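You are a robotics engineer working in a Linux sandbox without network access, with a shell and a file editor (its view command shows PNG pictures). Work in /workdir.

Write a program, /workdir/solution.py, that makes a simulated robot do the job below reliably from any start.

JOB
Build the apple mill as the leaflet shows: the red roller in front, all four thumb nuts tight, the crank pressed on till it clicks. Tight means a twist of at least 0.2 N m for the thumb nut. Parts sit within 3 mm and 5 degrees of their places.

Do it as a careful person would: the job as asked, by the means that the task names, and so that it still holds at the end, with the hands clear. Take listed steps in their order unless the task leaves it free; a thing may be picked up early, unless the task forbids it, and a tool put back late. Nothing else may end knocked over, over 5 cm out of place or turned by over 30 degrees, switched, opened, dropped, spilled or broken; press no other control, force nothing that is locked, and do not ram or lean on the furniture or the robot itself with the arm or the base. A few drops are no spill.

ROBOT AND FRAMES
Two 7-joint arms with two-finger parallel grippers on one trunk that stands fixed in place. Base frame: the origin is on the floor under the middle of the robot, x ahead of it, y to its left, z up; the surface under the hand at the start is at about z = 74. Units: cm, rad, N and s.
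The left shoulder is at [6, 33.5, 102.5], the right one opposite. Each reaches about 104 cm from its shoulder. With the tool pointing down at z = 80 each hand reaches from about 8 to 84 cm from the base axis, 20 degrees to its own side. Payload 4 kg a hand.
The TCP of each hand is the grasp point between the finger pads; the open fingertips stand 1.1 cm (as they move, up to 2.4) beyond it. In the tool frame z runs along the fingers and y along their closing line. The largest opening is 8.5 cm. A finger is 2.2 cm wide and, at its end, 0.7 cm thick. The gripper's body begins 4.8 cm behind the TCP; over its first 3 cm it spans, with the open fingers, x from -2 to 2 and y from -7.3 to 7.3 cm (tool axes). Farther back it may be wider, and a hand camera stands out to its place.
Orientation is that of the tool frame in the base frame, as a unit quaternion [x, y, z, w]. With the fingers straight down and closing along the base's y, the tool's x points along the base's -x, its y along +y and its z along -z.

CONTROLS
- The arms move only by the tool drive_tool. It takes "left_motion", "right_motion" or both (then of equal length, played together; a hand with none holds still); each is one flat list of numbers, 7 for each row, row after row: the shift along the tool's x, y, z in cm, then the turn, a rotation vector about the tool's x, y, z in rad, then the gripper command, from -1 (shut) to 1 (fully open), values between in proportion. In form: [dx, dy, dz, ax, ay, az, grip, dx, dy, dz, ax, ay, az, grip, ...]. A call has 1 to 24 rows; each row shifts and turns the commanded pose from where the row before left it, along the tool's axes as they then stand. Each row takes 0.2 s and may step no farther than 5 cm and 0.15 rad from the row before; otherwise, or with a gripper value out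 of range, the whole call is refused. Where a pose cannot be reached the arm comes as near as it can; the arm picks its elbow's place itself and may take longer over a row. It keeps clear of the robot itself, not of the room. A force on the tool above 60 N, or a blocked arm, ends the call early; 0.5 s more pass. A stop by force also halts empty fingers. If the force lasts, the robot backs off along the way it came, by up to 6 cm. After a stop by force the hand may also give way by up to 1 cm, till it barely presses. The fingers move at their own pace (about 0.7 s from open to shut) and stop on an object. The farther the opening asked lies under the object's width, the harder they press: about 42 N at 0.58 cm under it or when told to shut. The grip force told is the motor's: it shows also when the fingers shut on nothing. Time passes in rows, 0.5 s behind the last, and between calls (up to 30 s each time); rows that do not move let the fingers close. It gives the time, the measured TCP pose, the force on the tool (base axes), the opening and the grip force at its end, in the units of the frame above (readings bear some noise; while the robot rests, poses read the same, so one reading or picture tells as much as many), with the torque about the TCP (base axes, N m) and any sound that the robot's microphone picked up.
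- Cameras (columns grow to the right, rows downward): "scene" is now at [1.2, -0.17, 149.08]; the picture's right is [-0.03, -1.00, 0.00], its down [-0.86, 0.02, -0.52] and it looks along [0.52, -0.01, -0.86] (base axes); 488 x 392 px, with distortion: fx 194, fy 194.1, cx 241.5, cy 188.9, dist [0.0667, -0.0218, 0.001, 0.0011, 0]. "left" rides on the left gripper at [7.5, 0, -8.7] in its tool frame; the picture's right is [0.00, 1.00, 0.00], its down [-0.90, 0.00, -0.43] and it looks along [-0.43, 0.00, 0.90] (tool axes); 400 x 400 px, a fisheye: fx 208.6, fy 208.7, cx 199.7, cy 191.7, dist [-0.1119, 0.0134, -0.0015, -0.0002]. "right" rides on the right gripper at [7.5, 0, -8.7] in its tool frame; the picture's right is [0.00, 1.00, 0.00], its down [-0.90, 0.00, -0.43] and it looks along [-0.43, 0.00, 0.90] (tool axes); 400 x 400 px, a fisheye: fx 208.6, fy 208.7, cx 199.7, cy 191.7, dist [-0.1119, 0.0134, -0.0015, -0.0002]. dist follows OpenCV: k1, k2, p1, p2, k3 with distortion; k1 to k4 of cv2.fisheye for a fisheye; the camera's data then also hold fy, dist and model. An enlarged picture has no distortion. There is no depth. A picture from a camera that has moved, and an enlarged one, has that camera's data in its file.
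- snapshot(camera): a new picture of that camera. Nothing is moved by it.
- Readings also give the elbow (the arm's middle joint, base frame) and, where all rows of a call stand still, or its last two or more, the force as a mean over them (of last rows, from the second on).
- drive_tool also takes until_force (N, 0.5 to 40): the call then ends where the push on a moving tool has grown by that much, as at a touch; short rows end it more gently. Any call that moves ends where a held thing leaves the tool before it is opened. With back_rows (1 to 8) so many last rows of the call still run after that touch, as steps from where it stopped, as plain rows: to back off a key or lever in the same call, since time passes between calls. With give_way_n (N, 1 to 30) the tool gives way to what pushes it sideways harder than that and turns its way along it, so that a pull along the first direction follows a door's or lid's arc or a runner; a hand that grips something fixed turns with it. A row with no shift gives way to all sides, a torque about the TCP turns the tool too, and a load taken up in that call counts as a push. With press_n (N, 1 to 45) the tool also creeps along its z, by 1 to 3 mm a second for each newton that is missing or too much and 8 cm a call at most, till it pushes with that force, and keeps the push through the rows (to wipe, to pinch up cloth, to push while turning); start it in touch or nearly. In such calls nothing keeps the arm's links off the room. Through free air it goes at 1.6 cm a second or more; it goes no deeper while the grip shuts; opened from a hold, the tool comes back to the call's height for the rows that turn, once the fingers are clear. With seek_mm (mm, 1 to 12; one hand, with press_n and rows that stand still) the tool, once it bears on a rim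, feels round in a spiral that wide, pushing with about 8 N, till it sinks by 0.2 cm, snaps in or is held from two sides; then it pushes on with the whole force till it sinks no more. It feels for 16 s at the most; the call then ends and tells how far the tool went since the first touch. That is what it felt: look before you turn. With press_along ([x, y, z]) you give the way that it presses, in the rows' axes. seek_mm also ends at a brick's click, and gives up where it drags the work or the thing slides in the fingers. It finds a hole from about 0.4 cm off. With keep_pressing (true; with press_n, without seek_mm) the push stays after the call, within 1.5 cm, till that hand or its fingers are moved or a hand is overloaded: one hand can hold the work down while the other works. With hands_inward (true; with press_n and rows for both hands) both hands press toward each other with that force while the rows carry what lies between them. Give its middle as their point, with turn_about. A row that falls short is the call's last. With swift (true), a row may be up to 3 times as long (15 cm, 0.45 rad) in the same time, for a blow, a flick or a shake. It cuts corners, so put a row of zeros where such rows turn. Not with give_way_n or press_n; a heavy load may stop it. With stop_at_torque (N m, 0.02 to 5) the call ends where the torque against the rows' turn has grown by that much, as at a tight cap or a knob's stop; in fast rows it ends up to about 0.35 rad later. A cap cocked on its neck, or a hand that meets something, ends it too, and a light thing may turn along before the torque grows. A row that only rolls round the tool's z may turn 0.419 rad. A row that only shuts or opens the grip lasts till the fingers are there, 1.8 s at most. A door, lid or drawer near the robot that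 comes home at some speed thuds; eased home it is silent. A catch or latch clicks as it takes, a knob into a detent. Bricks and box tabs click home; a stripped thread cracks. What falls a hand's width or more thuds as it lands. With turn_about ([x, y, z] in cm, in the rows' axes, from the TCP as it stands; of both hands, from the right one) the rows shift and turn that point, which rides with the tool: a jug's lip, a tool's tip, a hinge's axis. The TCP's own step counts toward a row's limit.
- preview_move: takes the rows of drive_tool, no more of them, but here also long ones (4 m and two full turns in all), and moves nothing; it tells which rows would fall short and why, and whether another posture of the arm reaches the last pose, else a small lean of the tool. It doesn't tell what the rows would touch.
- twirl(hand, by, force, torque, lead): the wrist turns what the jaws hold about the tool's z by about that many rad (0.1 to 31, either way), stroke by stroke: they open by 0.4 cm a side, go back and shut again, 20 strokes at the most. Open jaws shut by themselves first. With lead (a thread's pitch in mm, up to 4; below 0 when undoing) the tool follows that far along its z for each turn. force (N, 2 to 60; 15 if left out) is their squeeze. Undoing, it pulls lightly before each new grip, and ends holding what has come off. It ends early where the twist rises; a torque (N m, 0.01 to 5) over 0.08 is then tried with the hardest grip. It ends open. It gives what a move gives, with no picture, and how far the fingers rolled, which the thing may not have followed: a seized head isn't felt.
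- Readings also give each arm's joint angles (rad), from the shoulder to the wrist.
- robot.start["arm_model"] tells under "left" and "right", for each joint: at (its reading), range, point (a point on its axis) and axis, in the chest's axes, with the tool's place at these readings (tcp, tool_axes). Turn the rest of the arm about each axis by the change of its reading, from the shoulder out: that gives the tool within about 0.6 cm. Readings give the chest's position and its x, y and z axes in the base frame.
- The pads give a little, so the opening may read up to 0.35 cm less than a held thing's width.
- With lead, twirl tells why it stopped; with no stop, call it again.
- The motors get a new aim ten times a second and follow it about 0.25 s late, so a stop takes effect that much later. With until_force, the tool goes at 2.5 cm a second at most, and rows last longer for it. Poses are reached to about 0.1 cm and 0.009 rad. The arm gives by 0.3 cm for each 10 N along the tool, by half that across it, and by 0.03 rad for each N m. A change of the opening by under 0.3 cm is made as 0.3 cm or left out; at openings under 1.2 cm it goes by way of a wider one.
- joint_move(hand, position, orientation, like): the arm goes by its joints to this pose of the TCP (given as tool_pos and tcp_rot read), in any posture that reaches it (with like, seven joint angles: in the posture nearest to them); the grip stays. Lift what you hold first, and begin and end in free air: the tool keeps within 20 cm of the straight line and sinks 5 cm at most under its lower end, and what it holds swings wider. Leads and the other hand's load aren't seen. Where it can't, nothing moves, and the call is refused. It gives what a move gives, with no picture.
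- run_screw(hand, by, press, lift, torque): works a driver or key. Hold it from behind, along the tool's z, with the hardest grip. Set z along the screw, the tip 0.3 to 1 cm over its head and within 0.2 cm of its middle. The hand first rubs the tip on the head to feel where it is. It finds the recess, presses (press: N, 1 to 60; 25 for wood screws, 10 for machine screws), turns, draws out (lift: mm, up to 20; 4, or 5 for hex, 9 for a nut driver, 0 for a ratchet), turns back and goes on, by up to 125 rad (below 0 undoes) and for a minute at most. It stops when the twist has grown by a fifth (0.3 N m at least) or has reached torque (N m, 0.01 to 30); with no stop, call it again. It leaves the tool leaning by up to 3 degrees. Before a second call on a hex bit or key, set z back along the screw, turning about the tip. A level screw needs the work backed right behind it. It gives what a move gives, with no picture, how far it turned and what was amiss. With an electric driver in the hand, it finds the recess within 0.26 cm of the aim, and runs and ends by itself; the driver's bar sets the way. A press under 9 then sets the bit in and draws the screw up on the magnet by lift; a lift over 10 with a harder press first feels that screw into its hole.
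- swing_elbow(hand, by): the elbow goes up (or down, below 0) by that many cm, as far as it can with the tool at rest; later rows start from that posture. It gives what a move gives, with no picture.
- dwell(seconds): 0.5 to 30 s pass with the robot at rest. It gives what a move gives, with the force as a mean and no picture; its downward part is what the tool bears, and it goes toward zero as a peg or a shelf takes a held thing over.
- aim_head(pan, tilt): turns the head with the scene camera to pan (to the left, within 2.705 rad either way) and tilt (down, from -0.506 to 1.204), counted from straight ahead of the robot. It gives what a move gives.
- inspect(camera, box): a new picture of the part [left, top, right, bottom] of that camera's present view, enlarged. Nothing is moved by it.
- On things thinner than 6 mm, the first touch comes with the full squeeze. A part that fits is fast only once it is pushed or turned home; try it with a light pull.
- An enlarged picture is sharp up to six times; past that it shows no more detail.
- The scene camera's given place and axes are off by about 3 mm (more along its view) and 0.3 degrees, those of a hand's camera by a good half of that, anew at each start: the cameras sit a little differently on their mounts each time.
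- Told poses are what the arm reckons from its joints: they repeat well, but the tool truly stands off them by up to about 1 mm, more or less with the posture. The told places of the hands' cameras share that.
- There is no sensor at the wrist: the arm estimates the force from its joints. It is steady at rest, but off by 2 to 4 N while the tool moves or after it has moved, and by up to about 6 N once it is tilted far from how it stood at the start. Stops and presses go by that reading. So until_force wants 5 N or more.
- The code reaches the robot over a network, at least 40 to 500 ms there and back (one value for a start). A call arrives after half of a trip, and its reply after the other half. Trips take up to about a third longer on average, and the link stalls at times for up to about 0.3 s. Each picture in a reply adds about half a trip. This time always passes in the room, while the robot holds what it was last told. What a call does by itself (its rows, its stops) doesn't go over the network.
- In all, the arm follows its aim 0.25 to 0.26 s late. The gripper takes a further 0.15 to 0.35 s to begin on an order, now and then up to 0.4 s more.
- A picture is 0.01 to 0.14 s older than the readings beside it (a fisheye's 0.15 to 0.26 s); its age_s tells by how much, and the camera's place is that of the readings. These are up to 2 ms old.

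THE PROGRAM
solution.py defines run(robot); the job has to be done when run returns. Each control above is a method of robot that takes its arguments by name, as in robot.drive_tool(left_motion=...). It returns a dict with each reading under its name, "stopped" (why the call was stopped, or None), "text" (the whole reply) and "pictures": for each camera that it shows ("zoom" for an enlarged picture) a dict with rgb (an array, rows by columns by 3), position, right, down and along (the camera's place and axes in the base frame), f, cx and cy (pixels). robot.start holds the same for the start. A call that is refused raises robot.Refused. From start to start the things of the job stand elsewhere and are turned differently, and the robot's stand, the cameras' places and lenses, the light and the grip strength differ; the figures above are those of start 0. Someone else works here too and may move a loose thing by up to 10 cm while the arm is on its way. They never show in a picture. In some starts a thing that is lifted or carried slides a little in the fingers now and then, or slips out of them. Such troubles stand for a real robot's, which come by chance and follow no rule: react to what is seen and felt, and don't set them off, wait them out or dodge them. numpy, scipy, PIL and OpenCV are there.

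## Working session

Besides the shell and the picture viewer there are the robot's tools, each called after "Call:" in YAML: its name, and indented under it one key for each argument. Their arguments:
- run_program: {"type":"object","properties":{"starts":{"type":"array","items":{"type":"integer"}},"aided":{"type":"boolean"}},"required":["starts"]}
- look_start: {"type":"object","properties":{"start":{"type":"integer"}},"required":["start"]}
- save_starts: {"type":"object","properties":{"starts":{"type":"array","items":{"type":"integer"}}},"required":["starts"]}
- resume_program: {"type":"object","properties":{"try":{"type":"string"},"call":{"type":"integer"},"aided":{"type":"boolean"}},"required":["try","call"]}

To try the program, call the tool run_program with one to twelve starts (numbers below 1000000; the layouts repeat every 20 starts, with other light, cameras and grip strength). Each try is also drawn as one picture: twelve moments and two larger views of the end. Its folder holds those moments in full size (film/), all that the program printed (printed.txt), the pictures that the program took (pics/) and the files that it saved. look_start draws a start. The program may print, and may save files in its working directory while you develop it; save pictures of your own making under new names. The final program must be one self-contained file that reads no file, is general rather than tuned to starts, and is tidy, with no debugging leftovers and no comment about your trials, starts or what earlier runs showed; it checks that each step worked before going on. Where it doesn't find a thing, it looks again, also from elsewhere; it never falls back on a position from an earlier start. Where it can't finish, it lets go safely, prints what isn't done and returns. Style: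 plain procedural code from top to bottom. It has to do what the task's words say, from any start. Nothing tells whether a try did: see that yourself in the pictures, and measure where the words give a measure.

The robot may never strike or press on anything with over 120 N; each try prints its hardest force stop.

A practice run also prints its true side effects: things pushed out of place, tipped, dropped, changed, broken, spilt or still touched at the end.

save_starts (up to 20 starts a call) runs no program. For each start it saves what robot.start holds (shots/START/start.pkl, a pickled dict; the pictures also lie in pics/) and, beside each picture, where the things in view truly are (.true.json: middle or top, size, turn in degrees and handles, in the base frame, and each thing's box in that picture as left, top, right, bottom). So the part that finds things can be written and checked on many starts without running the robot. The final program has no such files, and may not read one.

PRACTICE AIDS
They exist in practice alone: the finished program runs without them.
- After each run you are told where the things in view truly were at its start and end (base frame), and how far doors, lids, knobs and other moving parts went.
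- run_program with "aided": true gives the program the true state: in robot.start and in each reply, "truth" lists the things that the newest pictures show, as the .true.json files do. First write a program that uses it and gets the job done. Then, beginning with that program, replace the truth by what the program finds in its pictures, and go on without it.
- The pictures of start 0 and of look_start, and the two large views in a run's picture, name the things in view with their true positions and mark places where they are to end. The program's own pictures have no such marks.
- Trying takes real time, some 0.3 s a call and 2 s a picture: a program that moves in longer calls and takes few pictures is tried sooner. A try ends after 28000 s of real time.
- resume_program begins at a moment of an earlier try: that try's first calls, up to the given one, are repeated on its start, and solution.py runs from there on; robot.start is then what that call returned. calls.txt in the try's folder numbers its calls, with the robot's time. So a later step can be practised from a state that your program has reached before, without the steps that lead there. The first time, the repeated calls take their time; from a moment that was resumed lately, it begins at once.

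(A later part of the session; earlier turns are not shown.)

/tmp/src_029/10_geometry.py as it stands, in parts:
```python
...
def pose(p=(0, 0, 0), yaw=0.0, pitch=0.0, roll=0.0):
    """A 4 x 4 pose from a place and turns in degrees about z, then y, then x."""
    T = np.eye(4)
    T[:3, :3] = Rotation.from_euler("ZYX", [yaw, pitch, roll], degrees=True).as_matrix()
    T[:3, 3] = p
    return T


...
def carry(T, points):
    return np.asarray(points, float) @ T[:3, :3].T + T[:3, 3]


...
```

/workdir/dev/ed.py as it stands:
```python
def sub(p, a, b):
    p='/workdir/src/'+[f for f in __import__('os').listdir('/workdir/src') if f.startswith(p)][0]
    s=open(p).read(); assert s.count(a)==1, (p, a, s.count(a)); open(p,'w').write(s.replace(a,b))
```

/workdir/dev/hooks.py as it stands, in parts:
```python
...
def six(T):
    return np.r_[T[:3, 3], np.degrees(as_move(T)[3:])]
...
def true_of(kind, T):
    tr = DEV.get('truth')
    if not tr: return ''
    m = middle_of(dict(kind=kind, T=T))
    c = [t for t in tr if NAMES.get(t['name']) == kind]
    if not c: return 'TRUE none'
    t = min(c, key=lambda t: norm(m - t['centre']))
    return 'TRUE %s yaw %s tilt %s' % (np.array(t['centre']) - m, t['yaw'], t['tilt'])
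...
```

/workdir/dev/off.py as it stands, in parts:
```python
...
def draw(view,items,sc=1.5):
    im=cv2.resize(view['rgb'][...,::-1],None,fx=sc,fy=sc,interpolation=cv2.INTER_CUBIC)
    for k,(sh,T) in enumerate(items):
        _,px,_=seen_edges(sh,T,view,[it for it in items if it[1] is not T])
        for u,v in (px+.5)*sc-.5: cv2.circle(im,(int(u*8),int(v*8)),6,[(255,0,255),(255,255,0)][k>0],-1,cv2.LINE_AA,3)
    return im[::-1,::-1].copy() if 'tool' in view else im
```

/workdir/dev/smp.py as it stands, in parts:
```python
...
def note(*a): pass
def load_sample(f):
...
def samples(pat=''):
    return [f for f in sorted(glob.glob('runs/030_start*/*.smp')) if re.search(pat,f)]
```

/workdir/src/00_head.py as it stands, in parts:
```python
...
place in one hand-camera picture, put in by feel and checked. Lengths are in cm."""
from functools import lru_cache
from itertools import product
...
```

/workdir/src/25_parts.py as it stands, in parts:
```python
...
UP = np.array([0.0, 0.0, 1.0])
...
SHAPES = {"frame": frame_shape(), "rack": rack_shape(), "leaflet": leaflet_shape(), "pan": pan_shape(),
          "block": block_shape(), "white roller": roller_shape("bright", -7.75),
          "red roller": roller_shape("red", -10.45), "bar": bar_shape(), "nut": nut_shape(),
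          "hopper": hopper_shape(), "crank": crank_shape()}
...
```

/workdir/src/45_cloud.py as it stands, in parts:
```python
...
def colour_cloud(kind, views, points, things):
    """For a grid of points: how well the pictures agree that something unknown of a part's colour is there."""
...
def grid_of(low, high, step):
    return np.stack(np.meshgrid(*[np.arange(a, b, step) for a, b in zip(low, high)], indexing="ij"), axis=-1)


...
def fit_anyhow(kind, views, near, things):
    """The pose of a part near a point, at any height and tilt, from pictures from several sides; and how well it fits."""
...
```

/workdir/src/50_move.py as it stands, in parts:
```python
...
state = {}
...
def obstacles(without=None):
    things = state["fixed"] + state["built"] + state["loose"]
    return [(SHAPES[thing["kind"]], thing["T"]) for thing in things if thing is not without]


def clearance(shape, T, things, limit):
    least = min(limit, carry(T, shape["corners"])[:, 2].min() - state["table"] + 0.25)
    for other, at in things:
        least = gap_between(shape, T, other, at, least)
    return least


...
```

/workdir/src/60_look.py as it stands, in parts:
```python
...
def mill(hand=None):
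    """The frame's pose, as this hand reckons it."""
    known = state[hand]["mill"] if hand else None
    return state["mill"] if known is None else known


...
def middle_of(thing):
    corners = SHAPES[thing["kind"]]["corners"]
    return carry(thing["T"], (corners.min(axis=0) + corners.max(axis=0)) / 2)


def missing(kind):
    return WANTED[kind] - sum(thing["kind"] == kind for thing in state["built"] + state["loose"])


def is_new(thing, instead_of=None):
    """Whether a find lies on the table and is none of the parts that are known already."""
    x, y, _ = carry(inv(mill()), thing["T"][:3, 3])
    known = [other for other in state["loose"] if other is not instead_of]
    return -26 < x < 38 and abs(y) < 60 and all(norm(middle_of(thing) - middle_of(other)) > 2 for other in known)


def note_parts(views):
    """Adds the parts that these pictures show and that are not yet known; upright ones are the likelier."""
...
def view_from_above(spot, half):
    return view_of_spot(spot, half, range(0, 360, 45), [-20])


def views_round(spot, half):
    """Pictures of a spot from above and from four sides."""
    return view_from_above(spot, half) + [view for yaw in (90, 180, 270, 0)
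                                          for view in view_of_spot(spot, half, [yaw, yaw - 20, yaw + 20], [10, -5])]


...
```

```bash
cd /workdir; cat dev/build.sh dev/hooks.py dev/off.py dev/smp.py dev/cover.py dev/dry.py dev/r2.py dev/sum.sh dev/ed.py; cat /tmp/b.py
```

```text
#!/bin/bash
# build.sh [extra dev files... | checkpoint.bin] : concatenates src into solution.py
cd /workdir
python3 - "$@" <<'PY'
import glob,sys,base64
parts=[open(f).read().strip('\n') for f in sorted(glob.glob('src/*.py'))]
out='\n\n\n'.join(parts)+'\n'
for f in sys.argv[1:]:
    out+='\nRESUME = %r\n'%base64.b64encode(open(f,'rb').read()) if f.endswith('.bin') else '\n'+open(f).read()
open('solution.py','w').write(out)
compile(out,'solution.py','exec')
print(len(out.split('\n')),'lines')
PY

# ======================= dev hooks (not part of the final program)
import pickle, time, base64, zlib
np.set_printoptions(precision=2, suppress=True, linewidth=170)
DEV = dict(calls=0)
def note(*a):
    with open('log.txt', 'a') as f: print('[%d|%.0f]' % (DEV['calls'], state['reply']['t']), *a, file=f)
def six(T):
    return np.r_[T[:3, 3], np.degrees(as_move(T)[3:])]
_command = command
def command(name, **k):
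    r = _command(name, **k); DEV['calls'] += 1
    extra = [l for l in r['text'].split('\n') if not any(l.startswith(p) for p in ('t:', 'left_', 'right_', 'chest', 'head pan', 'taken', 'left joints', 'right joints', 'truth')) and 'times; it has' not in l]
    if name == 'joint_move': extra.append('q %s' % np.array(r[k['hand'] + '_joint angles']))
    if r['stopped'] or extra: note('   ', name, '|', (' / '.join(extra) or r['stopped']).replace('the force on the tool changed by as much as was asked', 'TOUCH').replace("; the commanded pose now lies on the row's line, as far along as the tool got", '')[:400])
    return r
def show(view, items, name):
    im = view['rgb'][..., ::-1].copy()
    im = cv2.resize(im, None, fx=1.5, fy=1.5, interpolation=cv2.INTER_CUBIC)
    for k, (sh, T) in enumerate(items):
        _, px, _ = seen_edges(sh, T, view, [it for it in items if it[1] is not T])
        for u, v in (px + .5) * 1.5 - .5:
            cv2.circle(im, (int(u * 8), int(v * 8)), 6, [(255, 0, 255), (255, 255, 0)][k > 0], -1, cv2.LINE_AA, 3)
    if 'tool' in view: im = im[::-1, ::-1]
    name = '%03d_%s' % (DEV['calls'], name.replace(' ', ''))
    cv2.imwrite(name + '.jpg', im)
    pickle.dump(dict(view=slim(view), hand=state['busy'], gap=[opening(h) for h in SIDE], items=[([k for k in SHAPES if SHAPES[k] is s][0], T) for s, T in items],
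                     world=[dict(t) for t in state['fixed'] + state['built'] + state['loose']]), open(name + '.pkl', 'wb'))
def slim(view):
    return {k: v for k, v in view.items() if k not in ('image', 'blockers')}
def checkpoint(name):
    s = {k: v for k, v in state.items() if k not in ('robot', 'reply')}
    def bare(v): return dict(slim(v), rgb=np.zeros_like(v['rgb']))
    s['scene'] = bare(s['scene'])
    for h in SIDE: s[h] = dict(s[h], lens=bare(s[h]['lens']))
    open('cp_%03d_%s.bin' % (DEV['calls'], name.replace(' ', '')), 'wb').write(zlib.compress(pickle.dumps((DEV['calls'], s))))
    note('CHECKPOINT', name)
def restore(robot):
    DEV['calls'], s = pickle.loads(zlib.decompress(base64.b64decode(RESUME)))
    state.clear(); state.update(s, robot=robot, reply=robot.start)
RESUME = None
NAMES = {'pulp pan': 'pan', 'bearing block': 'block', 'drive roller': 'red roller', 'idle roller': 'white roller', 'clamp bar': 'bar', 'apple hopper': 'hopper', 'thumb nut': 'nut', 'mill crank': 'crank', 'mill leaflet': 'leaflet'}
def true_of(kind, T):
    tr = DEV.get('truth')
    if not tr: return ''
    m = middle_of(dict(kind=kind, T=T))
    c = [t for t in tr if NAMES.get(t['name']) == kind]
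    if not c: return 'TRUE none'
    t = min(c, key=lambda t: norm(m - t['centre']))
    return 'TRUE %s yaw %s tilt %s' % (np.array(t['centre']) - m, t['yaw'], t['tilt'])
_command2 = command
def command(name, **k):
    r = _command2(name, **k)
    if r.get('truth'): DEV['truth'] = r['truth']['things'] if isinstance(r['truth'], dict) else r['truth']
    return r
_install = install
def install(kind, at):
    try: _install(kind, at)
    except Impasse as e:
        note('GAVE UP', kind, e); raise
    checkpoint(kind)
_prepare = prepare
def prepare():
    _prepare(); checkpoint('ready')
_run = run
def run(robot):
    if not RESUME: return _run(robot)
    restore(robot)
    state.setdefault('clicked', False); state.setdefault('failed', []); state.setdefault('attempt', None)
    try:
        for kind, at in STEPS[len(state['built']):]: install(kind, at)
    except Impasse as e: print('Stopped', e)
    clear_hands()
_begin = begin
_clear_hands = clear_hands
def clear_hands():
    _clear_hands()
    r = state['robot'].snapshot(camera='scene')
    tr = r.get('truth')
    if not tr: return
    tr = tr['things'] if isinstance(tr, dict) else tr
    F = np.r_[np.round(mill()[:2, 3] + 0.0), 74.0]
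    nominal = {'pan': [(-2.2, 0, 3.3)], 'block': [(x, y, 11.0) for x in (2.6, -2.6) for y in (6.4, -6.4)], 'white roller': [(2.6, 0, 11.6)], 'red roller': [(-2.6, -1.35, 11.6)],
               'bar': [(0, y, 13.4) for y in (6.4, -6.4)], 'nut': [(x, y, 14.2) for x in (6.2, -6.2) for y in (6.4, -6.4)], 'hopper': [(0, 0, 18.1)], 'crank': [(-2.6, -12.0, 8.2)]}
    out = []
    for t in tr:
        k = NAMES.get(t['name'])
        if k in nominal:
            e = min((np.array(t['centre']) - F - n for n in nominal[k]), key=norm)
            if norm(e) > 0.12 or k in ('crank', 'red roller', 'pan'): out.append('%s %s y%g t%g' % (k, e, t['yaw'], t['tilt']))
    note('FINAL', len(tr), '; '.join(out))
import glob
for f in sorted(glob.glob('/workdir/src/*.py'))+['/workdir/dev/hooks.py']: exec(compile(open(f).read(),f,'exec'))
def note(*a): print(*a)
def load(f): return pickle.load(open(f,'rb'))
def load_cp(f):
    DEV['calls'], s = pickle.loads(zlib.decompress(open(f,'rb').read())); state.clear(); state.update(s)
def dv(f):
    D=load(f); v=view_of(D['view']); v['T']=D['view']['T']
    if 'tool' in v:
        g=D['gap'][0] if D.get('hand','')=='left' else D['gap'][1] if D.get('hand','')=='right' else D['gap'][0]
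        v['blockers']=[(gripper_shape(round(max(g,0),1))['sight'],v['tool'])]
    return v,D
def first(kind): return [t for t in state['loose'] if t['kind'] == kind][0]
import json
def pic(f):
    d=json.load(open(f[:-4]+'.json')); d['rgb']=cv2.imread(f)[...,::-1].copy(); return view_of(d)
def draw(view,items,sc=1.5):
    im=cv2.resize(view['rgb'][...,::-1],None,fx=sc,fy=sc,interpolation=cv2.INTER_CUBIC)
    for k,(sh,T) in enumerate(items):
        _,px,_=seen_edges(sh,T,view,[it for it in items if it[1] is not T])
        for u,v in (px+.5)*sc-.5: cv2.circle(im,(int(u*8),int(v*8)),6,[(255,0,255),(255,255,0)][k>0],-1,cv2.LINE_AA,3)
    return im[::-1,::-1].copy() if 'tool' in view else im
import sys,os,re
exec(open('/workdir/dev/off.py').read())
def note(*a): pass
def load_sample(f):
    S=load(f); n=os.path.basename(f).split('_')[1]
    load_cp(os.path.dirname(f)+'/cp_%s_sample.bin'%n); state.update(failed=[])
    for k in ('wide','close'):
        vs=[]
        for v in S[k]:
            w=view_of(v); w['T']=v['T']; w['blockers']=[(gripper_shape(8.5)['sight'],v['tool'])]; vs.append(w)
        S[k]=vs
    S['name']=f.split('/')[1][4:]+'/'+n+' '+S['kind']
    return S
def samples(pat=''):
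    return [f for f in sorted(glob.glob('runs/030_start*/*.smp')) if re.search(pat,f)]
# how many awkward places can be gripped: python3 dev/cover.py cp kind zone n
import sys
exec(open('/workdir/dev/off.py').read())
def note(*a): pass
def sample(kind,zone,rng):
    sh=SHAPES[kind]
    while True:
        x,y,z=dict(pan=(rng.uniform(-6,6),rng.uniform(-4.4,4.4),1.02),rack=(rng.uniform(-7,5),rng.uniform(14,31),0.57),
                   gap=(rng.uniform(-9,9),rng.uniform(10,13.6),0),ledge=(rng.uniform(-9,9),rng.choice([-1,1])*rng.uniform(7.7,10),0.8),
                   near=(rng.uniform(-14,14),rng.uniform(-15,36),0))[zone]
        T=mill()@pose((x,y,z),rng.uniform(0,360))@sh['rests'][rng.integers(len(sh['rests']))]
        c=clearance(sh,shifted(T,0.1*UP),[o for o in obstacles()],2.0)
        if min(gap_between(sh,shifted(T,.1*UP),o,a,3) for o,a in obstacles())>0 and (zone!='near' or min(gap_between(sh,T,o,a,3) for o,a in obstacles())<2.0): return T
if __name__=='__main__':
    f,kind,zone,n=sys.argv[1:5]; rng=np.random.default_rng(1); out=[]
    for i in range(int(n)):
        load_cp(f); state.update(failed=[])
        forget(first(kind)); T=sample(kind,zone,rng); t=dict(kind=kind,T=T,askew=True); state['loose'].append(t)
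        at=[a for k,a in STEPS[len(state['built']):] if k==kind][0]; t0=time.time()
        p=plan_for(t,goals_for(kind,at))
        d='' if p or 'plan_drag' not in globals() else 'drag %s'%(plan_drag(t) is not None)
        print(carry(inv(mill()),middle_of(t)),'ok %s %.1f'%(p['hand'],p['cost']) if p else 'NONE',d,'%.0fs'%(time.time()-t0),flush=True)
# kinematic dry run of the planning: python3 dev/dry.py seed cp_files...
import sys,os
exec(open('/workdir/dev/off.py').read())
def checkpoint(n): pass
def show(*a): pass
LOG=[]
def note(*a): LOG.append(' '.join(map(str,a)))
class Robot:
    class Refused(Exception): pass
def put(hand,T,prev=None):
    r=state['reply']; r[hand+'_tool_pos']=T[:3,3].copy(); r[hand+'_tcp_rot']=Rotation.from_matrix(T[:3,:3]).as_quat()
    q=posture(hand,T)[1]
    if prev is not None: q[6]=np.unwrap([prev,q[6]])[1]
    if abs(q[6])>3.5: LOG.append('WARN j7 %.2f'%q[6])
    r[hand+'_joint angles']=q; r[hand+'_ft_force']=np.zeros(3)
def play(hand,poses,**o):
    for T in poses:
        put(hand,T,joints(hand)[6]); state['reply']['t']+=0.2
        if strain(hand,T)>1.1: LOG.append('WARN strain %.2f %s'%(strain(hand,T),six(T)))
    state[hand]['aim']=poses[-1]
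    state['reply'][hand+'_finger_gap']=state[hand]['gap'] or DEV.get('width',0)
    state['clicked']=True; return dict(stopped=None,text='snap')
def move_joints(hand,T,like):
    LOG.append('WARN joint move'); put(hand,T); state[hand]['aim']=T; return True
_plan_for=plan_for
def plan_for(thing,goals):
    p=_plan_for(thing,goals)
    if p: DEV['width']=p['width']
    return p
def look_again(hand,thing): return True
def hand_view(*a): return None
def fit_held(*a): return None,1
def see_held(hand,place): state[hand]['seen']=mill(hand)
def feel_in(hand,place,way,enough): go(hand,tool_for(hand,place))

def look_at_place(hand,kind,place,*a): return place
def search(kind,near): LOG.append('WARN search'); state['loose'].append(DEV['last'])
_forget=forget
def forget(t): DEV['last']=t; _forget(t)
def turn_nut(hand,by,torque):
    state[hand].update(gap=4.0,held=None); state['reply'][hand+'_finger_gap']=4.0; return 'rose to the torque'
def command(name,**k): return dict(text='',stopped=None)
def jog(kind,rng):
    """moves one loose part of this kind by up to 10 cm, maybe tipped"""
    c=[t for t in state['loose'] if t['kind']==kind and not t.get('perched')]
    if not c: return
    t=c[rng.integers(len(c))]; sh=SHAPES[kind]
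    for _ in range(50):
        a=rng.uniform(0,6.28); d=rng.uniform(3,10)
        rest=sh['rests'][rng.integers(len(sh['rests']))] if rng.random()<0.3 else None
        p=t['T'][:3,3]+d*np.array([np.cos(a),np.sin(a),0])
        T=pose(p,rng.uniform(-30,30))@pose(-t['T'][:3,3])@t['T'] if rest is None else pose(np.r_[p[:2],state['table']],rng.uniform(0,360))@rest
        x,y,_=carry(inv(mill()),p)
        if p[0]>26 and abs(p[1])<55 and all(gap_between(sh,T,o,at,1.0)>=1.0 for o,at in obstacles(t)):
            t['T']=T; LOG.append('JOG %s %s'%(kind,six(T))); return
seed=int(sys.argv[1])
for f in sys.argv[2:]:
    load_cp(f); LOG.clear(); rng=np.random.default_rng([seed,sum(map(ord,f))])
    state.update(robot=Robot,reply=dict(t=0),failed=[],attempt=None,clicked=False)
    for h in SIDE: put(h,state[h]['aim']); state['reply'][h+'_finger_gap']=8.5
    t0=time.time(); res='ok'; slow=0
    try:
        for kind,at in STEPS[len(state["built"]):]:
            if seed and rng.random()<0.7: jog(kind,rng)
            t1=time.time(); install(kind,at); slow=max(slow,time.time()-t1)
        _clear_hands()
    except Impasse as e: res='FAIL %s %s'%(kind,e)
    print(f.split('/')[1],seed,res,'cpu %.0f max %.0f'%(time.time()-t0,slow),'asides',sum('aside' in l for l in LOG),flush=True)
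    out=[l for l in LOG if l.startswith(('WARN','MISHAP'))]
    for l in (LOG[-12:] if res!='ok' else out[:4]+[l for l in LOG if 'plan crank' in l and os.environ.get('V')]): print('     ',l[:150])
# data: drops parts over the mill and saves views with the truth
def drop_on_way(hand, goal, rng):
    arm = state[hand]
    poses = [T for part in route(hand, goal) for T in part]
    near = [i for i, T in enumerate(poses) if min(norm(carry(inv(mill()), T[:3, 3])[:2] - c) for c in ((0, 0), (-1, 18))) < 15]
    i = rng.choice(near) if near else len(poses) - 1
    kind = arm['held']['kind']; held = arm['held']
    if i > 2: play(hand, poses[:i - 2])
    arm['held'] = None; arm['gap'] = held['width'] + 2
    play(hand, poses[max(i - 2, 0):i + 2])
    note('DROPPED', kind, carry(inv(mill()), poses[i][:3, 3]))
    return poses[i] @ held['T']
def sample(kind, at, rng):
    try:
        for _ in range(4):
            fetch(kind, goals_for(kind, at))
            hand = state['busy']; held = state[hand]['held']
            if not held['aside']: break
            set_aside(hand, held['goal'])
        state[hand]['seen'] = mill(hand)
        over = shifted(held['goal'], -2.2 * Y if kind == 'crank' else HOVER[kind] * UP)
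        was = drop_on_way(hand, tool_for(hand, over), rng)
        command('dwell', seconds=2.0)
        spot = np.r_[was[:2, 3], state['table'] + 3]
        seen = {}
        def keep():
            for t in DEV.get('truth') or []:
                if NAMES.get(t['name']) == kind: seen[tuple(t['centre'])] = t
        wide = views_round(spot, 18)
        state['robot'].snapshot(camera='scene'); keep(); command('snapshot', camera='scene'); keep()
        known = [middle_of(t) for t in state['built'] + state['loose']] + DEV.setdefault('gone', [])
        new = [t for t in seen.values() if min(norm(np.array(t['centre']) - m) for m in known) > 1.0]
        note('TRUTH', kind, [(carry(inv(mill()), t['centre']), t['yaw'], t['tilt']) for t in new])
        close = []
        if new:
            DEV['gone'].append(np.array(new[0]['centre']))
            close = views_round(np.array(new[0]['centre']) + rng.normal(0, 0.4, 3), SHAPES[kind]['size'].max() / 2 + 3)
        def pack(v): return dict(slim(v), gap=8.5)
        pickle.dump(dict(kind=kind, spot=spot, wide=[pack(v) for v in wide], close=[pack(v) for v in close], truth=new, gone=list(DEV['gone'])), open('sample_%03d_%s.smp' % (DEV['calls'], kind.replace(' ', '')), 'wb'))
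        checkpoint('sample')
    except (Mishap, Impasse) as e:
        note('SAMPLE FAILED', kind, e)
        state['lost'] = None
        try: back_out()
        except Mishap: pass
        state[state['busy']]['held'] = None
def search(kind, near): note_parts(view_from_above(np.r_[near[:2], state['table']], 18))
def run(robot):
    begin(robot); prepare()
    rng = np.random.default_rng(int(abs(robot.start['left_tool_pos'][0]) * 1000))
    if rng.random() < 0.5:
        for step in STEPS[:2]: install(*step)
        for i in (2, 3, 4, 5, 6): sample(*STEPS[i], rng)
    else:
        for step in STEPS[:8]: install(*step)
        for i in (8, 9, 10, 11, 14, 13): sample(*STEPS[i], rng)
#!/bin/bash
# sum.sh run... : the telling lines of tries
for r in "$@"; do r=$(basename $r); echo "== $r $(tail -1 /workdir/runs/$r/log.txt | cut -c1-60) $(tail -2 /workdir/runs/$r/printed.txt | tr '\n' ' ' | cut -c1-200)"; grep -E "${P:-MISHAP|GAVE|aside|left the tool|\{.+\}|heard}" /workdir/runs/$r/log.txt | cut -c1-${W:-130} | head -${N:-14}; done
def sub(p, a, b):
    p='/workdir/src/'+[f for f in __import__('os').listdir('/workdir/src') if f.startswith(p)][0]
    s=open(p).read(); assert s.count(a)==1, (p, a, s.count(a)); open(p,'w').write(s.replace(a,b))
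exec(open('/workdir/dev/off.py').read())
for k,s in SHAPES.items():
    for r in s.get('rests',[])+s.get('tipped',[]):
        z=np.sort(carry(r,s['corners'])[:,2]); print(k,six(r),z[:8:2], z[[10,16]])
```

```bash
cd /workdir; cat > /tmp/b.py <<'E'
exec(open('/workdir/dev/off.py').read())
for k,s in SHAPES.items():
    if k in('frame','rack','leaflet'): continue
    for r in s.get('rests',[])+s.get('tipped',[]):
        z=np.sort(carry(r,s['corners'])[:,2]); print(k,six(r),z[:12:2])
for p in np.arange(100,120,1.):
    z=np.sort(carry(pose(pitch=p),SHAPES['hopper']['corners'])[:,2]); print(p, z[:14:2])
for p in np.arange(85,97,1.):
    z=np.sort(carry(pose(roll=p),SHAPES['hopper']['corners'])[:,2]); print(p, z[:14:2])
E
python3 /tmp/b.py; ls runs/030_start*/*.smp | wc -l; ls /tmp/*.py | head -30
```

```text
pan [0. 0. 0. 0. 0. 0.] [0. 0. 0. 0. 0. 0.]
pan [-2.5   0.    6.49  0.   90.    0.  ] [0.   0.   0.   0.   0.25 0.25]
pan [ 0.    2.5   4.78 90.    0.    0.  ] [0.   0.   0.   0.   0.25 0.25]
pan [  0.     0.     4.94 180.     0.     0.  ] [-0. -0. -0. -0. -0. -0.]
block [0. 0. 0. 0. 0. 0.] [0.  0.  0.  0.  1.4 1.4]
block [ 0.   1.3  0.8 90.   0.   0. ] [0.02 0.02 0.02 0.02 0.02 0.02]
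block [-1.3  0.   1.2  0.  90.   0. ] [0.01 0.01 0.01 0.01 0.51 0.66]
block [  0.    0.    2.6 180.    0.    0. ] [0.01 0.01 0.01 0.01 0.16 0.16]
white roller [0.   0.   2.25 0.   0.   0.  ] [-0.03  0.13  0.41  0.87  1.35  1.76]
red roller [0.   0.   2.25 0.   0.   0.  ] [-0.03  0.13  0.41  0.87  1.35  1.76]
bar [0. 0. 0. 0. 0. 0.] [0. 0. 1. 1. 1. 1.]
bar [ 0.   0.5  1.1 90.   0.   0. ] [0.   0.   0.71 0.74 0.8  0.86]
nut [0. 0. 0. 0. 0. 0.] [0. 0. 0. 0. 0. 0.]
nut [ 0.    1.05  1.3  90.    0.    0.  ] [-0.01  0.06  0.26  0.47  0.51  0.55]
nut [  0.     0.     1.68 180.     0.     0.  ] [-0. -0.  0.  0.  0.  0.]
hopper [0. 0. 0. 0. 0. 0.] [0.   0.   0.   0.   0.35 0.35]
hopper [ 0.   4.8  7.7 91.   0.   0. ] [-0.    0.    0.    0.    0.12  0.12]
hopper [-4.8  0.   3.4  0.  69.6  0. ] [0.01 0.01 0.02 0.02 0.12 0.12]
hopper [  0.     0.     9.52 180.     0.     0.  ] [-0. -0. -0. -0.  0.  0.]
crank [  0.   0.   0. -90.   0.   0.] [-0. -0. -0.  0.  0.  0.]
crank [0.  0.  1.3 0.  2.9 0. ] [0.02 0.03 0.08 0.08 0.18 0.24]
crank [  0.     0.     1.3  179.94   0.    -4.55] [0.01 0.02 0.12 0.14 0.18 0.18]
100.0 [-8.69 -8.69 -8.58 -8.58 -4.05 -4.05 -3.93]
101.0 [-8.84 -8.84 -8.72 -8.72 -4.05 -4.05 -3.93]
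102.0 [-8.97 -8.97 -8.86 -8.86 -4.05 -4.05 -3.93]
103.0 [-9.11 -9.11 -8.99 -8.99 -4.05 -4.05 -3.93]
104.0 [-9.24 -9.24 -9.12 -9.12 -4.05 -4.05 -3.93]
105.0 [-9.37 -9.37 -9.25 -9.25 -4.05 -4.05 -3.93]
106.0 [-9.5  -9.5  -9.38 -9.38 -4.05 -4.05 -3.93]
107.0 [-9.62 -9.62 -9.51 -9.51 -4.04 -4.04 -3.93]
108.0 [-9.74 -9.74 -9.63 -9.63 -4.03 -4.03 -3.92]
109.0 [-9.86 -9.86 -9.75 -9.75 -4.03 -4.03 -3.91]
110.0 [-9.97 -9.97 -9.86 -9.86 -4.02 -4.02 -3.93]
111.0 [-10.09 -10.09  -9.97  -9.97  -4.08  -4.01  -4.01]
112.0 [-10.2  -10.2  -10.08 -10.08  -4.23  -4.    -4.  ]
113.0 [-10.3  -10.3  -10.19 -10.19  -4.37  -3.99  -3.99]
114.0 [-10.4  -10.4  -10.29 -10.29  -4.52  -3.97  -3.97]
115.0 [-10.5  -10.5  -10.39 -10.39  -4.66  -4.08  -3.96]
116.0 [-10.6  -10.6  -10.49 -10.49  -4.8   -4.2   -3.94]
117.0 [-10.69 -10.69 -10.59 -10.59  -4.94  -4.32  -3.93]
118.0 [-10.78 -10.78 -10.68 -10.68  -5.08  -4.44  -3.91]
119.0 [-10.87 -10.87 -10.76 -10.76  -5.22  -4.55  -3.89]
85.0 [-7.67 -7.64 -6.67 -6.67 -6.55 -6.55 -6.16]
86.0 [-7.68 -7.66 -6.85 -6.85 -6.73 -6.73 -6.31]
87.0 [-7.69 -7.67 -7.02 -7.02 -6.9  -6.9  -6.45]
88.0 [-7.7  -7.68 -7.19 -7.19 -7.07 -7.07 -6.6 ]
89.0 [-7.7  -7.69 -7.36 -7.36 -7.24 -7.24 -6.74]
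90.0 [-7.7  -7.7  -7.53 -7.53 -7.41 -7.41 -6.88]
91.0 [-7.7  -7.7  -7.7  -7.7  -7.58 -7.58 -7.04]
92.0 [-7.86 -7.86 -7.74 -7.74 -7.71 -7.7  -7.2 ]
93.0 [-8.02 -8.02 -7.9  -7.9  -7.71 -7.69 -7.36]
94.0 [-8.18 -8.18 -8.06 -8.06 -7.71 -7.68 -7.52]
95.0 [-8.33 -8.33 -8.21 -8.21 -7.7  -7.67 -7.67]
96.0 [-8.48 -8.48 -8.36 -8.36 -7.82 -7.69 -7.68]
58
/tmp/a.py
/tmp/b.py
/tmp/e1.py
/tmp/e2.py
/tmp/e3.py
/tmp/e4.py
/tmp/t.py
```

```bash
cd /workdir; cat /tmp/t.py; echo ------; cat /tmp/a.py; echo -----; cat /tmp/e4.py | head -40; cat > /tmp/l.py <<'E'
exec(open('/workdir/dev/smp.py').read())
for f in samples():
    S=load_sample(f); t=S['truth']
    print(S['name'], len(S['wide']), len(S['close']), carry(inv(mill()),S['spot']), [(carry(inv(mill()),x['centre']),x['yaw'],x['tilt']) for x in t])
E
python3 /tmp/l.py
```

```text
exec(open('/workdir/dev/off.py').read())
load_cp(glob.glob('/workdir/runs/026_start15/cp_*ready.bin')[0])
place=pose(STEPS[0][1])
for lean in (5,10,15,25):
  for yaw,s in ((0,-1),(180,1)):
    g=grip((-9.3,0,2.6),yaw,s*lean,2.2)
    for dx in (-0.8,-1.5,-4):
        print(lean,yaw,dx,np.array([hand_clearance(mill()@shifted(place,(dx,0,z))@g['T'],2.2,obstacles()[:1],3) for z in (0.35,2,4,6,8,10,11.5)]))
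------
exec(open('/workdir/dev/smp.py').read())
for f in samples(sys.argv[1]):
    S=load_sample(f); kind=S['kind']
    if not S['truth'] or S['truth'][0]['centre'][2]<70: continue
    t0=time.time(); tr=S['truth'][0]; c=np.array(tr['centre']); h=SHAPES[kind]['size'].max()/2
    P=grid_of(c-h,c+h,0.5); F=uniform_filter(colour_cloud(kind,S['close'],P,obstacles()),3); start=P[np.unravel_index(F.argmax(),F.shape)]
    R=fit_anyhow(kind,S['close'],start,obstacles())
    def d(T): return norm(middle_of(dict(kind=kind,T=T))-c)
    e,T=R[0]
    print(S['name'],len(S['close']),'true',tr['yaw'],tr['tilt'],'| %.2f d%.1f tilt %.0f clear %.2f'%(e,d(T),np.degrees(np.arccos(T[2,2])),clearance(SHAPES[kind],T,obstacles(),1.0)),'|',' '.join('%.2f/%.1f'%(e,d(T)) for e,T in R[1:8:2]),'%.0fs'%(time.time()-t0),flush=True)
    cv2.imwrite('/tmp/fit_%s.jpg'%S['name'].replace('/','_').replace(' ',''),np.hstack([draw(v,[(SHAPES[kind],T)]+obstacles(),0.8) for v in S['close']]))
-----
import sys; sys.path.insert(0,'/workdir/dev')
from ed import sub
sub('80','''    """Pushes along the shaft harder and harder, till a click is heard or the fingers slide; then eases off."""''',
'''    """Pushes along the shaft harder and harder, till it clicks or the hand slides or gives way; then eases off."""''')
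sub('80','''        if not state["clicked"] and (tool(hand) - start)[:3, 3] @ mill()[:3, 1] < 0.8:''',
'''        if not state["clicked"] and np.less(apart(start, tool(hand)), (0.8, 0.05)).all():''')
sub('80','''    for _ in range(3):
        command("dwell", seconds=3.0)''','''    for attempt in range(6):
        command("dwell", seconds=3.0)''')
sub('80','''        if abs(off) < 0.11 and apart(place, seen)[1] < 0.04:
            return''','''        if abs(off) < 0.09 + 0.02 * attempt and apart(place, seen)[1] < 0.04 + 0.07 * attempt:
            return''')
sub('80','''        go(hand, backed_off(handle, 9), 1.5)
''','''        go(hand, backed_off(handle, 9), 1.5)
    raise Impasse("the crank would not stay in the middle of its play")
''')
start0/214 block 5 5 [-12.32  13.66   3.  ] [(array([-19.84,   3.97,   1.33]), 77.0, 0), (array([-17.04,  16.57,   0.84]), 161.0, 90)]
start0/294 block 5 5 [ -2.65 -13.11   3.  ] [(array([-17.04,  16.57,   0.84]), 161.0, 90), (array([ -2.94, -12.83,   1.34]), -139.0, 0)]
start0/361 white roller 5 5 [ 2.93 22.45  3.  ] [(array([ 3.06, 22.37,  3.14]), 0.0, 90)]
start0/443 red roller 5 5 [-2.6  0.   3. ] [(array([ 1.26, -1.03, 11.54]), 2.0, 90)]
start1/238 block 5 5 [-14.32  21.51   3.  ] [(array([-9.59, 39.44,  0.83]), 56.0, 90)]
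start1/315 block 5 5 [-7.02 -1.11  3.  ] [(array([-11.41,  -8.56,   1.33]), 112.0, 0)]
start1/403 block 5 5 [-2.6 -6.4  3. ] [(array([-3.51, -7.38, 12.33]), 150.0, 0)]
start1/475 white roller 5 5 [2.53 0.02 3.  ] [(array([ 1.81,  0.31, 12.53]), 20.0, 100)]
start1/544 red roller 5 5 [-4.87 22.54  3.  ] [(array([-4.24, 21.32,  3.73]), -168.0, 86)]
start10/382 bar 5 5 [ 0.01 -6.48  3.  ] [(array([ 15.92, -33.71,   1.04]), -33.0, 0)]
start10/449 nut 5 5 [ 2.68 -4.67  3.  ] [(array([-12.89, -15.28,   1.23]), -161.0, 90)]
start10/568 nut 5 0 [-6.2  6.4  3. ] [(array([-24.08, -17.23, -73.17]), -118.0, 0)]
start10/657 crank 5 5 [ -2.63 -11.44   3.  ] [(array([  3.01, -14.65,   1.13]), 175.0, 90)]
start10/728 hopper 5 5 [ 4.89 -7.43  3.  ] [(array([ 14.77, -45.6 ,   5.44]), 123.0, 175)]
start11/364 bar 5 5 [ 0.01 -6.39  3.  ] [(array([ -3.47, -15.36,   1.43]), 94.0, 169)]
start11/477 crank 5 5 [-2.56 -8.25  3.  ] [(array([ -3.77, -17.66,   1.43]), 90.0, 135)]
start11/552 hopper 5 5 [0.02 0.01 3.  ] [(array([ 10.74, -27.74,   4.83]), 125.0, 180)]
start2/372 bar 5 5 [ 2.46 -8.47  3.  ] [(array([  5.3 , -12.12,   1.47]), -78.0, 23)]
start2/443 nut 5 5 [  3.51 -13.32   3.01] [(array([  3.3 , -25.62,   1.28]), -141.0, 90)]
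start2/512 nut 5 5 [-5.5  -9.62  3.  ] [(array([ -4.3 , -14.11,   0.87]), -108.0, 0)]
start2/593 nut 5 5 [-6.2  6.4  3. ] [(array([-19.3 ,  -8.71,   0.86]), -79.0, 180)]
start2/688 crank 5 5 [ -2.52 -11.33   3.  ] [(array([ -9.6 , -12.61,   1.27]), -21.0, 98)]
start2/755 hopper 5 4 [ 2.48 -3.35  3.  ] [(array([ 24.39, -28.92,   4.88]), -52.0, 180)]
start3/213 block 5 5 [-10.95  16.21   2.99] [(array([-9.1 , 16.76,  1.19]), -109.0, 90)]
start3/285 block 5 5 [-10.8   24.91   2.99] [(array([-16.72,  30.34,   0.79]), -143.0, 90)]
start3/366 white roller 5 5 [ 2.73 11.23  3.  ] [(array([10.1 , 15.89,  2.3 ]), -179.0, 90)]
start3/438 red roller 5 5 [-2.6 -0.   3. ] [(array([ 3.03, -1.32, 12.6 ]), 104.0, 86)]
start4/229 block 5 5 [ 2.6 -6.4  3. ] [(array([4.57, 2.92, 1.98]), 122.0, 90)]
start4/299 block 5 5 [-3.87  6.25  3.  ] [(array([4.37, 0.72, 2.98]), 89.0, 122)]
start4/375 block 5 5 [-2.6 -6.4  3. ] [(array([ -3.1 , -11.4 ,   1.18]), 94.0, 70)]
start4/451 white roller 5 5 [ 2.6 -0.   3. ] [(array([-2.02, -1.29,  5.68]), 93.0, 122)]
start4/535 red roller 5 5 [-4.18 14.73  3.  ] [(array([ 0.34, 11.61,  2.27]), 90.0, 90)]
start5/424 bar 5 5 [-1.67 -5.11  3.  ] [(array([-20.83,  -9.87,   0.98]), 42.0, 0)]
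start5/472 nut 5 0 [6.15 6.34 3.  ] [(array([  1.86, -12.5 , -72.82]), 20.0, 90), (array([21.58, -5.94,  1.37]), -14.0, 146)]
start5/546 nut 5 5 [-6.25 -6.46  3.  ] [(array([ -1.35, -20.2 ,   0.78]), -72.0, 0), (array([21.58, -5.94,  1.37]), -14.0, 146)]
start5/669 crank 5 5 [ -2.65 -11.43   3.  ] [(array([-11.99, -44.98,   1.08]), -161.0, 90)]
start5/739 hopper 5 5 [  3.14 -10.31   3.  ] [(array([ 11.52, -37.52,   4.77]), -5.0, 0)]
start6/218 block 5 5 [ 2.6 -6.4  3. ] [(array([  3.85, -30.05,   1.38]), 144.0, 180)]
start6/316 block 5 5 [-5.43  6.2   3.  ] [(array([3.62, 1.35, 2.08]), -140.0, 90)]
start6/384 block 5 5 [-13.89  15.53   2.99] [(array([-11.58,   2.29,   1.37]), -178.0, 180)]
start6/451 white roller 5 5 [ 2.98 22.47  3.  ] [(array([ 2.96, 22.45,  3.17]), 0.0, 90)]
start6/523 red roller 5 4 [-2.6 -0.   3. ] [(array([ 1.61, -1.44, 11.58]), -175.0, 90)]
start7/376 bar 5 5 [ 9.76 -8.14  3.  ] [(array([13.73, -8.27,  1.06]), -6.0, 0)]
start7/453 nut 5 5 [-10.34  -6.34   3.  ] [(array([-17.57,  -5.69,   0.85]), -172.0, 180)]
start7/525 nut 5 5 [-6.26 -6.44  3.  ] [(array([ -1.25, -27.68,   0.85]), -2.0, 0)]
start7/564 nut 5 0 [-6.65  2.03  3.  ] [(array([-12.06,   8.22, -73.15]), -173.0, 0)]
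start7/633 crank 5 5 [ -2.66 -11.41   3.  ] [(array([-10.36, -14.69,   1.15]), -3.0, 90)]
start7/704 hopper 5 5 [ 0.75 -4.31  3.  ] [(array([  5.56, -37.57,   4.85]), 100.0, 180)]
start8/205 block 5 5 [-12.66  14.82   2.99] [(array([-12.4 ,  15.05,   1.23]), -51.0, 0)]
start8/299 block 5 5 [-2.6  6.4  3. ] [(array([-2.59,  2.56,  1.94]), -21.0, 90)]
start8/376 block 5 5 [-6.67  1.39  3.  ] [(array([-17.29,   5.35,   1.13]), 131.0, 90)]
start8/458 white roller 5 4 [ 2.71 -0.    3.  ] [(array([ 2.81, -0.73, 12.64]), -41.0, 82)]
start8/537 red roller 5 5 [-2.6 -0.   3. ] [(array([-1.89, -1.14, 11.44]), -178.0, 90)]
start9/204 block 5 5 [-5.93 -4.8   3.  ] [(array([-12.62,  -5.47,   0.79]), -46.0, 90)]
start9/283 block 5 5 [-2.56  6.3   3.  ] [(array([-3.8 , 12.22,  1.69]), 2.0, 52)]
start9/358 block 5 5 [-8.87 -7.99  3.  ] [(array([-17.93, -13.07,   0.79]), -161.0, 90)]
start9/449 white roller 5 4 [ 2.6 -0.   3. ] [(array([ 2.78,  0.02, 11.49]), 4.0, 90)]
start9/530 red roller 5 5 [-3.79 11.28  3.  ] [(array([-4.59, 19.82,  4.69]), -48.0, 69)]
```

```bash
cd /workdir; cat >> src/45_cloud.py <<'E'


def cloud_peaks(kind, views, spot):
    """Up to three places round a spot where something unknown of a part's colour may be."""
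    grid = grid_of(np.r_[spot[:2] - 18, state["table"] + 0.3], np.r_[spot[:2] + 18, state["table"] + 17], 0.5)
    cloud, peaks = uniform_filter(colour_cloud(kind, views, grid, obstacles()), 3) - 0.25, []
    while len(peaks) < 3 and cloud.max() > 0:
        top = grid[np.unravel_index(cloud.argmax(), cloud.shape)]
        around = norm(grid - top, axis=-1) < 0.8 * SHAPES[kind]["size"].max()
        peaks.append(np.average(grid[around], axis=0, weights=np.maximum(cloud[around], 0)))
        cloud[around] = 0
    return peaks
E
cat > /tmp/h.py <<'E'
exec(open('/workdir/dev/smp.py').read())
for f in samples(sys.argv[1]):
    S=load_sample(f); kind=S['kind']
    if not S['truth'] or S['truth'][0]['centre'][2]<70: continue
    t0=time.time(); tr=S['truth'][0]; c=np.array(tr['centre']); h=SHAPES[kind]['size'].max()/2
    inside=np.abs(c-S['spot'])[:2].max()<17
    peaks=cloud_peaks(kind,S['wide'],S['spot']); t1=time.time()
    ds=[norm(p-c) for p in peaks]
    start=peaks[int(np.argmin(ds))] if ds and min(ds)<h+1 else c+0.4
    e,T=fit_anyhow(kind,S['close'],start,obstacles())
    def d(T): return norm(middle_of(dict(kind=kind,T=T))-c)
    if T is None: print(S['name'],'NONE'); continue
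    print(S['name'],'in' if inside else 'OUT','peaks',np.array(ds),'true',tr['yaw'],tr['tilt'],'| %.2f d%.1f tilt %.0f clear %.2f'%(e,d(T),np.degrees(np.arccos(T[2,2])),clearance(SHAPES[kind],T,obstacles(),1.0)),'%.0f+%.0fs'%(t1-t0,time.time()-t1),flush=True)
    cv2.imwrite('/tmp/fit_%s.jpg'%S['name'].replace('/','_').replace(' ',''),np.hstack([draw(v,[(SHAPES[kind],T)]+obstacles(),0.8) for v in S['close']]))
E
export OMP_NUM_THREADS=1 OPENBLAS_NUM_THREADS=1; (timeout 570 python3 -u /tmp/h.py 'start[0-3]/|start10' > /tmp/h1.txt 2>&1 &  timeout 570 python3 -u /tmp/h.py 'start[4-9]/|start11' > /tmp/h2.txt 2>&1; wait); cat /tmp/h1.txt /tmp/h2.txt
```

```text
start0/214 block in peaks [ 0.19 12.83  1.48] true 77.0 0 | 0.71 d0.1 tilt 0 clear 0.27 0+16s
start0/294 block OUT peaks [12.85 32.6  13.28] true 161.0 90 | 0.58 d0.1 tilt 91 clear 0.32 0+20s
start0/361 white roller in peaks [1.12] true 0.0 90 | 0.77 d0.1 tilt 0 clear -0.06 0+14s
start0/443 red roller in peaks [1.91] true 2.0 90 | 0.71 d0.1 tilt 1 clear -0.08 0+14s
start1/238 block OUT peaks [0.8  1.76] true 56.0 90 | 0.68 d0.1 tilt 91 clear 0.25 0+21s
start1/315 block in peaks [0.16 2.17] true 112.0 0 | 0.57 d0.1 tilt 1 clear 0.29 0+13s
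start1/403 block in peaks [13.52  0.25 11.62] true 150.0 0 | 0.73 d0.1 tilt 1 clear 0.05 0+8s
start1/475 white roller in peaks [ 1.76 16.82] true 20.0 100 | 0.72 d0.0 tilt 9 clear -0.15 0+13s
start1/544 red roller in peaks [1.23] true -168.0 86 | 0.77 d0.1 tilt 5 clear -0.12 0+14s
start10/382 bar OUT peaks [] true -33.0 0 | 0.88 d0.1 tilt 1 clear 0.28 0+17s
start10/449 nut in peaks [ 0.26 42.46 39.37] true -161.0 90 | 0.56 d0.2 tilt 90 clear 0.25 0+12s
start10/657 crank in peaks [ 3.15 17.86] true 175.0 90 | 0.80 d0.1 tilt 177 clear 0.31 0+21s
start10/728 hopper OUT peaks [41.23 47.55 43.69] true 123.0 175 | 0.64 d0.1 tilt 175 clear 0.22 0+32s
start2/372 bar in peaks [ 0.43 17.68 24.73] true -78.0 23 | 0.89 d0.1 tilt 23 clear 0.02 0+17s
start2/443 nut in peaks [ 0.3  30.76 26.97] true -141.0 90 | 0.58 d0.1 tilt 90 clear 0.22 0+13s
start2/512 nut in peaks [ 0.39 13.58 22.15] true -108.0 0 | 0.65 d0.1 tilt 1 clear 0.33 0+15s
start2/593 nut in peaks [ 0.16 13.96 11.52] true -79.0 180 | 0.56 d0.1 tilt 179 clear 0.25 0+15s
start2/688 crank in peaks [3.34] true -21.0 98 | 0.73 d0.2 tilt 8 clear 0.16 0+20s
start2/755 hopper OUT peaks [24.47 39.58 46.8 ] true -52.0 180 | 0.63 d0.1 tilt 180 clear 0.31 0+22s
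start3/213 block in peaks [0.43 1.21] true -109.0 90 | 0.79 d0.1 tilt 90 clear 0.21 0+18s
start3/285 block in peaks [ 0.2  15.35 15.85] true -143.0 90 | 0.82 d0.1 tilt 90 clear 0.28 0+19s
start3/366 white roller in peaks [ 1.03 12.15] true -179.0 90 | 0.81 d0.1 tilt 0 clear -0.17 0+13s
start3/438 red roller in peaks [2.4] true 104.0 86 | 0.77 d0.0 tilt 4 clear -0.07 0+12s
start11/364 bar in peaks [ 1.06 26.82] true 94.0 169 | 0.83 d0.1 tilt 169 clear -0.38 0+19s
start11/477 crank in peaks [3.25] true 90.0 135 | 0.74 d0.2 tilt 52 clear 0.30 0+24s
start11/552 hopper OUT peaks [16.68 34.83 47.43] true 125.0 180 | 0.62 d0.1 tilt 180 clear 0.33 0+36s
start4/229 block in peaks [0.43] true 122.0 90 | 0.66 d0.1 tilt 90 clear 0.09 0+17s
start4/299 block in peaks [1.52 1.4  2.1 ] true 89.0 122 | 0.34 d0.7 tilt 113 clear -0.10 0+17s
start4/375 block in peaks [ 0.26 15.14 16.27] true 94.0 70 | 0.68 d0.1 tilt 69 clear 0.02 0+19s
start4/451 white roller in peaks [ 2.71 20.45] true 93.0 122 | 0.59 d0.1 tilt 31 clear -0.01 0+12s
start4/535 red roller in peaks [1.97] true 90.0 90 | 0.63 d0.2 tilt 0 clear 0.11 0+13s
start5/424 bar OUT peaks [2.82] true 42.0 0 | 0.80 d0.1 tilt 1 clear -0.55 0+18s
start5/546 nut in peaks [ 3.2  38.52 23.05] true -72.0 0 | 0.23 d1.9 tilt 91 clear 0.17 0+15s
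start5/669 crank OUT peaks [31.51] true -161.0 90 | 0.07 d5.4 tilt 2 clear 0.12 0+15s
start5/739 hopper OUT peaks [20.43 13.87 30.28] true -5.0 0 | 0.13 d13.9 tilt 61 clear 0.10 0+22s
start6/218 block OUT peaks [] true 144.0 180 | 0.58 d0.0 tilt 179 clear 0.34 0+16s
start6/316 block in peaks [0.7] true -140.0 90 | 0.65 d0.0 tilt 90 clear 0.29 0+15s
start6/384 block in peaks [ 0.39  1.09 15.14] true -178.0 180 | 0.48 d0.1 tilt 179 clear 0.28 0+14s
start6/451 white roller in peaks [1.05] true 0.0 90 | 0.70 d0.1 tilt 0 clear -0.17 0+13s
start6/523 red roller in peaks [1.45] true -175.0 90 | 0.68 d0.1 tilt 0 clear -0.07 0+11s
start7/376 bar in peaks [ 0.29 18.9 ] true -6.0 0 | 0.91 d0.1 tilt 1 clear 0.26 0+17s
start7/453 nut in peaks [14.24  0.07 10.74] true -172.0 180 | 0.51 d0.2 tilt 179 clear 0.32 0+16s
start7/525 nut OUT peaks [27.38 26.01 31.99] true -2.0 0 | 0.64 d0.2 tilt 1 clear 0.32 0+15s
start7/633 crank in peaks [3.07] true -3.0 90 | 0.74 d0.1 tilt 3 clear 0.32 0+21s
start7/704 hopper OUT peaks [30.67 39.31 37.78] true 100.0 180 | 0.58 d0.2 tilt 180 clear 0.32 0+31s
start8/205 block in peaks [0.13] true -51.0 0 | 0.66 d0.2 tilt 2 clear 0.27 0+14s
start8/299 block in peaks [16.   15.66  0.53] true -21.0 90 | 0.64 d0.1 tilt 90 clear 0.11 0+17s
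start8/376 block in peaks [ 0.28 10.82 10.71] true 131.0 90 | 0.80 d0.0 tilt 90 clear 0.17 0+16s
start8/458 white roller in peaks [ 1.53 10.04 24.69] true -41.0 82 | 0.66 d0.1 tilt 8 clear -0.12 0+10s
start8/537 red roller in peaks [1.77] true -178.0 90 | 0.62 d0.1 tilt 0 clear -0.23 0+13s
start9/204 block in peaks [0.43 2.07] true -46.0 90 | 0.69 d0.0 tilt 90 clear 0.23 0+20s
start9/283 block in peaks [ 0.6  19.56  1.17] true 2.0 52 | 0.62 d0.1 tilt 52 clear 0.23 0+14s
start9/358 block in peaks [0.37 9.46 1.88] true -161.0 90 | 0.67 d0.1 tilt 90 clear 0.24 0+19s
start9/449 white roller in peaks [ 1.37 24.39] true 4.0 90 | 0.73 d0.1 tilt 0 clear -0.12 0+11s
start9/530 red roller in peaks [1.53] true -48.0 69 | 0.71 d0.1 tilt 21 clear -0.21 0+14s
```

```bash
cd /workdir; tail -14 src/45_cloud.py; cat > /tmp/a.py <<'E'
import sys; sys.path.insert(0,'/workdir/dev')
from ed import sub
s=open('/workdir/src/60_look.py').read()
s=s[:s.index('def search(kind, near):')]+'''def glance(spot):
    """Looks from above for parts that rest on the table round a spot."""
    note_parts(view_from_above(spot, 18))


def hunt(kind, spot):
    """Looks round a spot from several sides for a part that may lie askew or on other things."""
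    for peak in cloud_peaks(kind, views_round(spot + 3 * UP, 18), spot):
        views = views_round(peak, 0.6 * SHAPES[kind]["size"].max() + 2.5)
        score, T = fit_anyhow(kind, views, peak, obstacles()) if len(views) > 1 else (0.0, None)
        note("hunt", kind, carry(inv(mill()), peak), len(views), round(score, 2), None if T is None else (six(inv(mill()) @ T), true_of(kind, T)))
        if score > 0.42 and is_new(dict(kind=kind, T=T)):
            return state["loose"].append(dict(kind=kind, T=T, perched=True))


def search(kind, near):
    """Looks for a kind of part until none is missing: near a point, with the head, then all over with the hands."""
    near = np.r_[near[:2], state["table"]]
    spots = sorted((carry(mill(), (x, y, 0)) for x in (-12, 16) for y in (-48, -24, 0, 24, 48)), key=lambda spot: norm(spot - near))
    looks = [partial(glance, near), partial(hunt, kind, near)]
    if len(state["failed"]) > 1:
        looks.reverse()
    looks += [survey] + [partial(hunt, kind, carry(mill(), (0, y, 0))) for y in (0, 22)]
    for look in looks + [partial(glance, spot) for spot in spots] + [partial(hunt, kind, spot) for spot in spots]:
        if missing(kind) > 0:
            look()
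'''
open('/workdir/src/60_look.py','w').write(s)
sub('00','import lru_cache','import lru_cache, partial')
E
python3 /tmp/a.py; sed -n 1,30p src/90_job.py | head -3; ls runs/029_start45/cp* runs/029_start37/cp* runs/029_start40/cp* | tr '\n' ' '
```

```text
        T = max((T @ pose(pitch=spin) for spin in range(360)), key=lambda spun: spun[2, 2])
    return score, T


def cloud_peaks(kind, views, spot):
    """Up to three places round a spot where something unknown of a part's colour may be."""
    grid = grid_of(np.r_[spot[:2] - 18, state["table"] + 0.3], np.r_[spot[:2] + 18, state["table"] + 17], 0.5)
    cloud, peaks = uniform_filter(colour_cloud(kind, views, grid, obstacles()), 3) - 0.25, []
    while len(peaks) < 3 and cloud.max() > 0:
        top = grid[np.unravel_index(cloud.argmax(), cloud.shape)]
        around = norm(grid - top, axis=-1) < 0.8 * SHAPES[kind]["size"].max()
        peaks.append(np.average(grid[around], axis=0, weights=np.maximum(cloud[around], 0)))
        cloud[around] = 0
    return peaks
# ---------------------------------------------------------------- the job

STEPS = ([("pan", (0.1, 0, 0.8))]
runs/029_start37/cp_079_ready.bin runs/029_start37/cp_110_pan.bin runs/029_start37/cp_134_block.bin runs/029_start37/cp_158_block.bin runs/029_start37/cp_183_block.bin runs/029_start37/cp_206_block.bin runs/029_start37/cp_230_whiteroller.bin runs/029_start37/cp_253_redroller.bin runs/029_start37/cp_283_bar.bin runs/029_start37/cp_305_bar.bin runs/029_start37/cp_348_nut.bin runs/029_start37/cp_385_nut.bin runs/029_start37/cp_423_nut.bin runs/029_start37/cp_464_nut.bin runs/029_start37/cp_493_hopper.bin runs/029_start40/cp_083_ready.bin runs/029_start40/cp_109_pan.bin runs/029_start40/cp_137_block.bin runs/029_start40/cp_163_block.bin runs/029_start40/cp_214_block.bin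 runs/029_start40/cp_319_block.bin runs/029_start40/cp_341_whiteroller.bin runs/029_start40/cp_371_redroller.bin runs/029_start40/cp_398_bar.bin runs/029_start40/cp_427_bar.bin runs/029_start40/cp_471_nut.bin runs/029_start40/cp_513_nut.bin runs/029_start40/cp_551_nut.bin runs/029_start40/cp_594_nut.bin runs/029_start40/cp_619_hopper.bin runs/029_start45/cp_093_ready.bin runs/029_start45/cp_127_pan.bin runs/029_start45/cp_151_block.bin runs/029_start45/cp_176_block.bin runs/029_start45/cp_205_block.bin 
```

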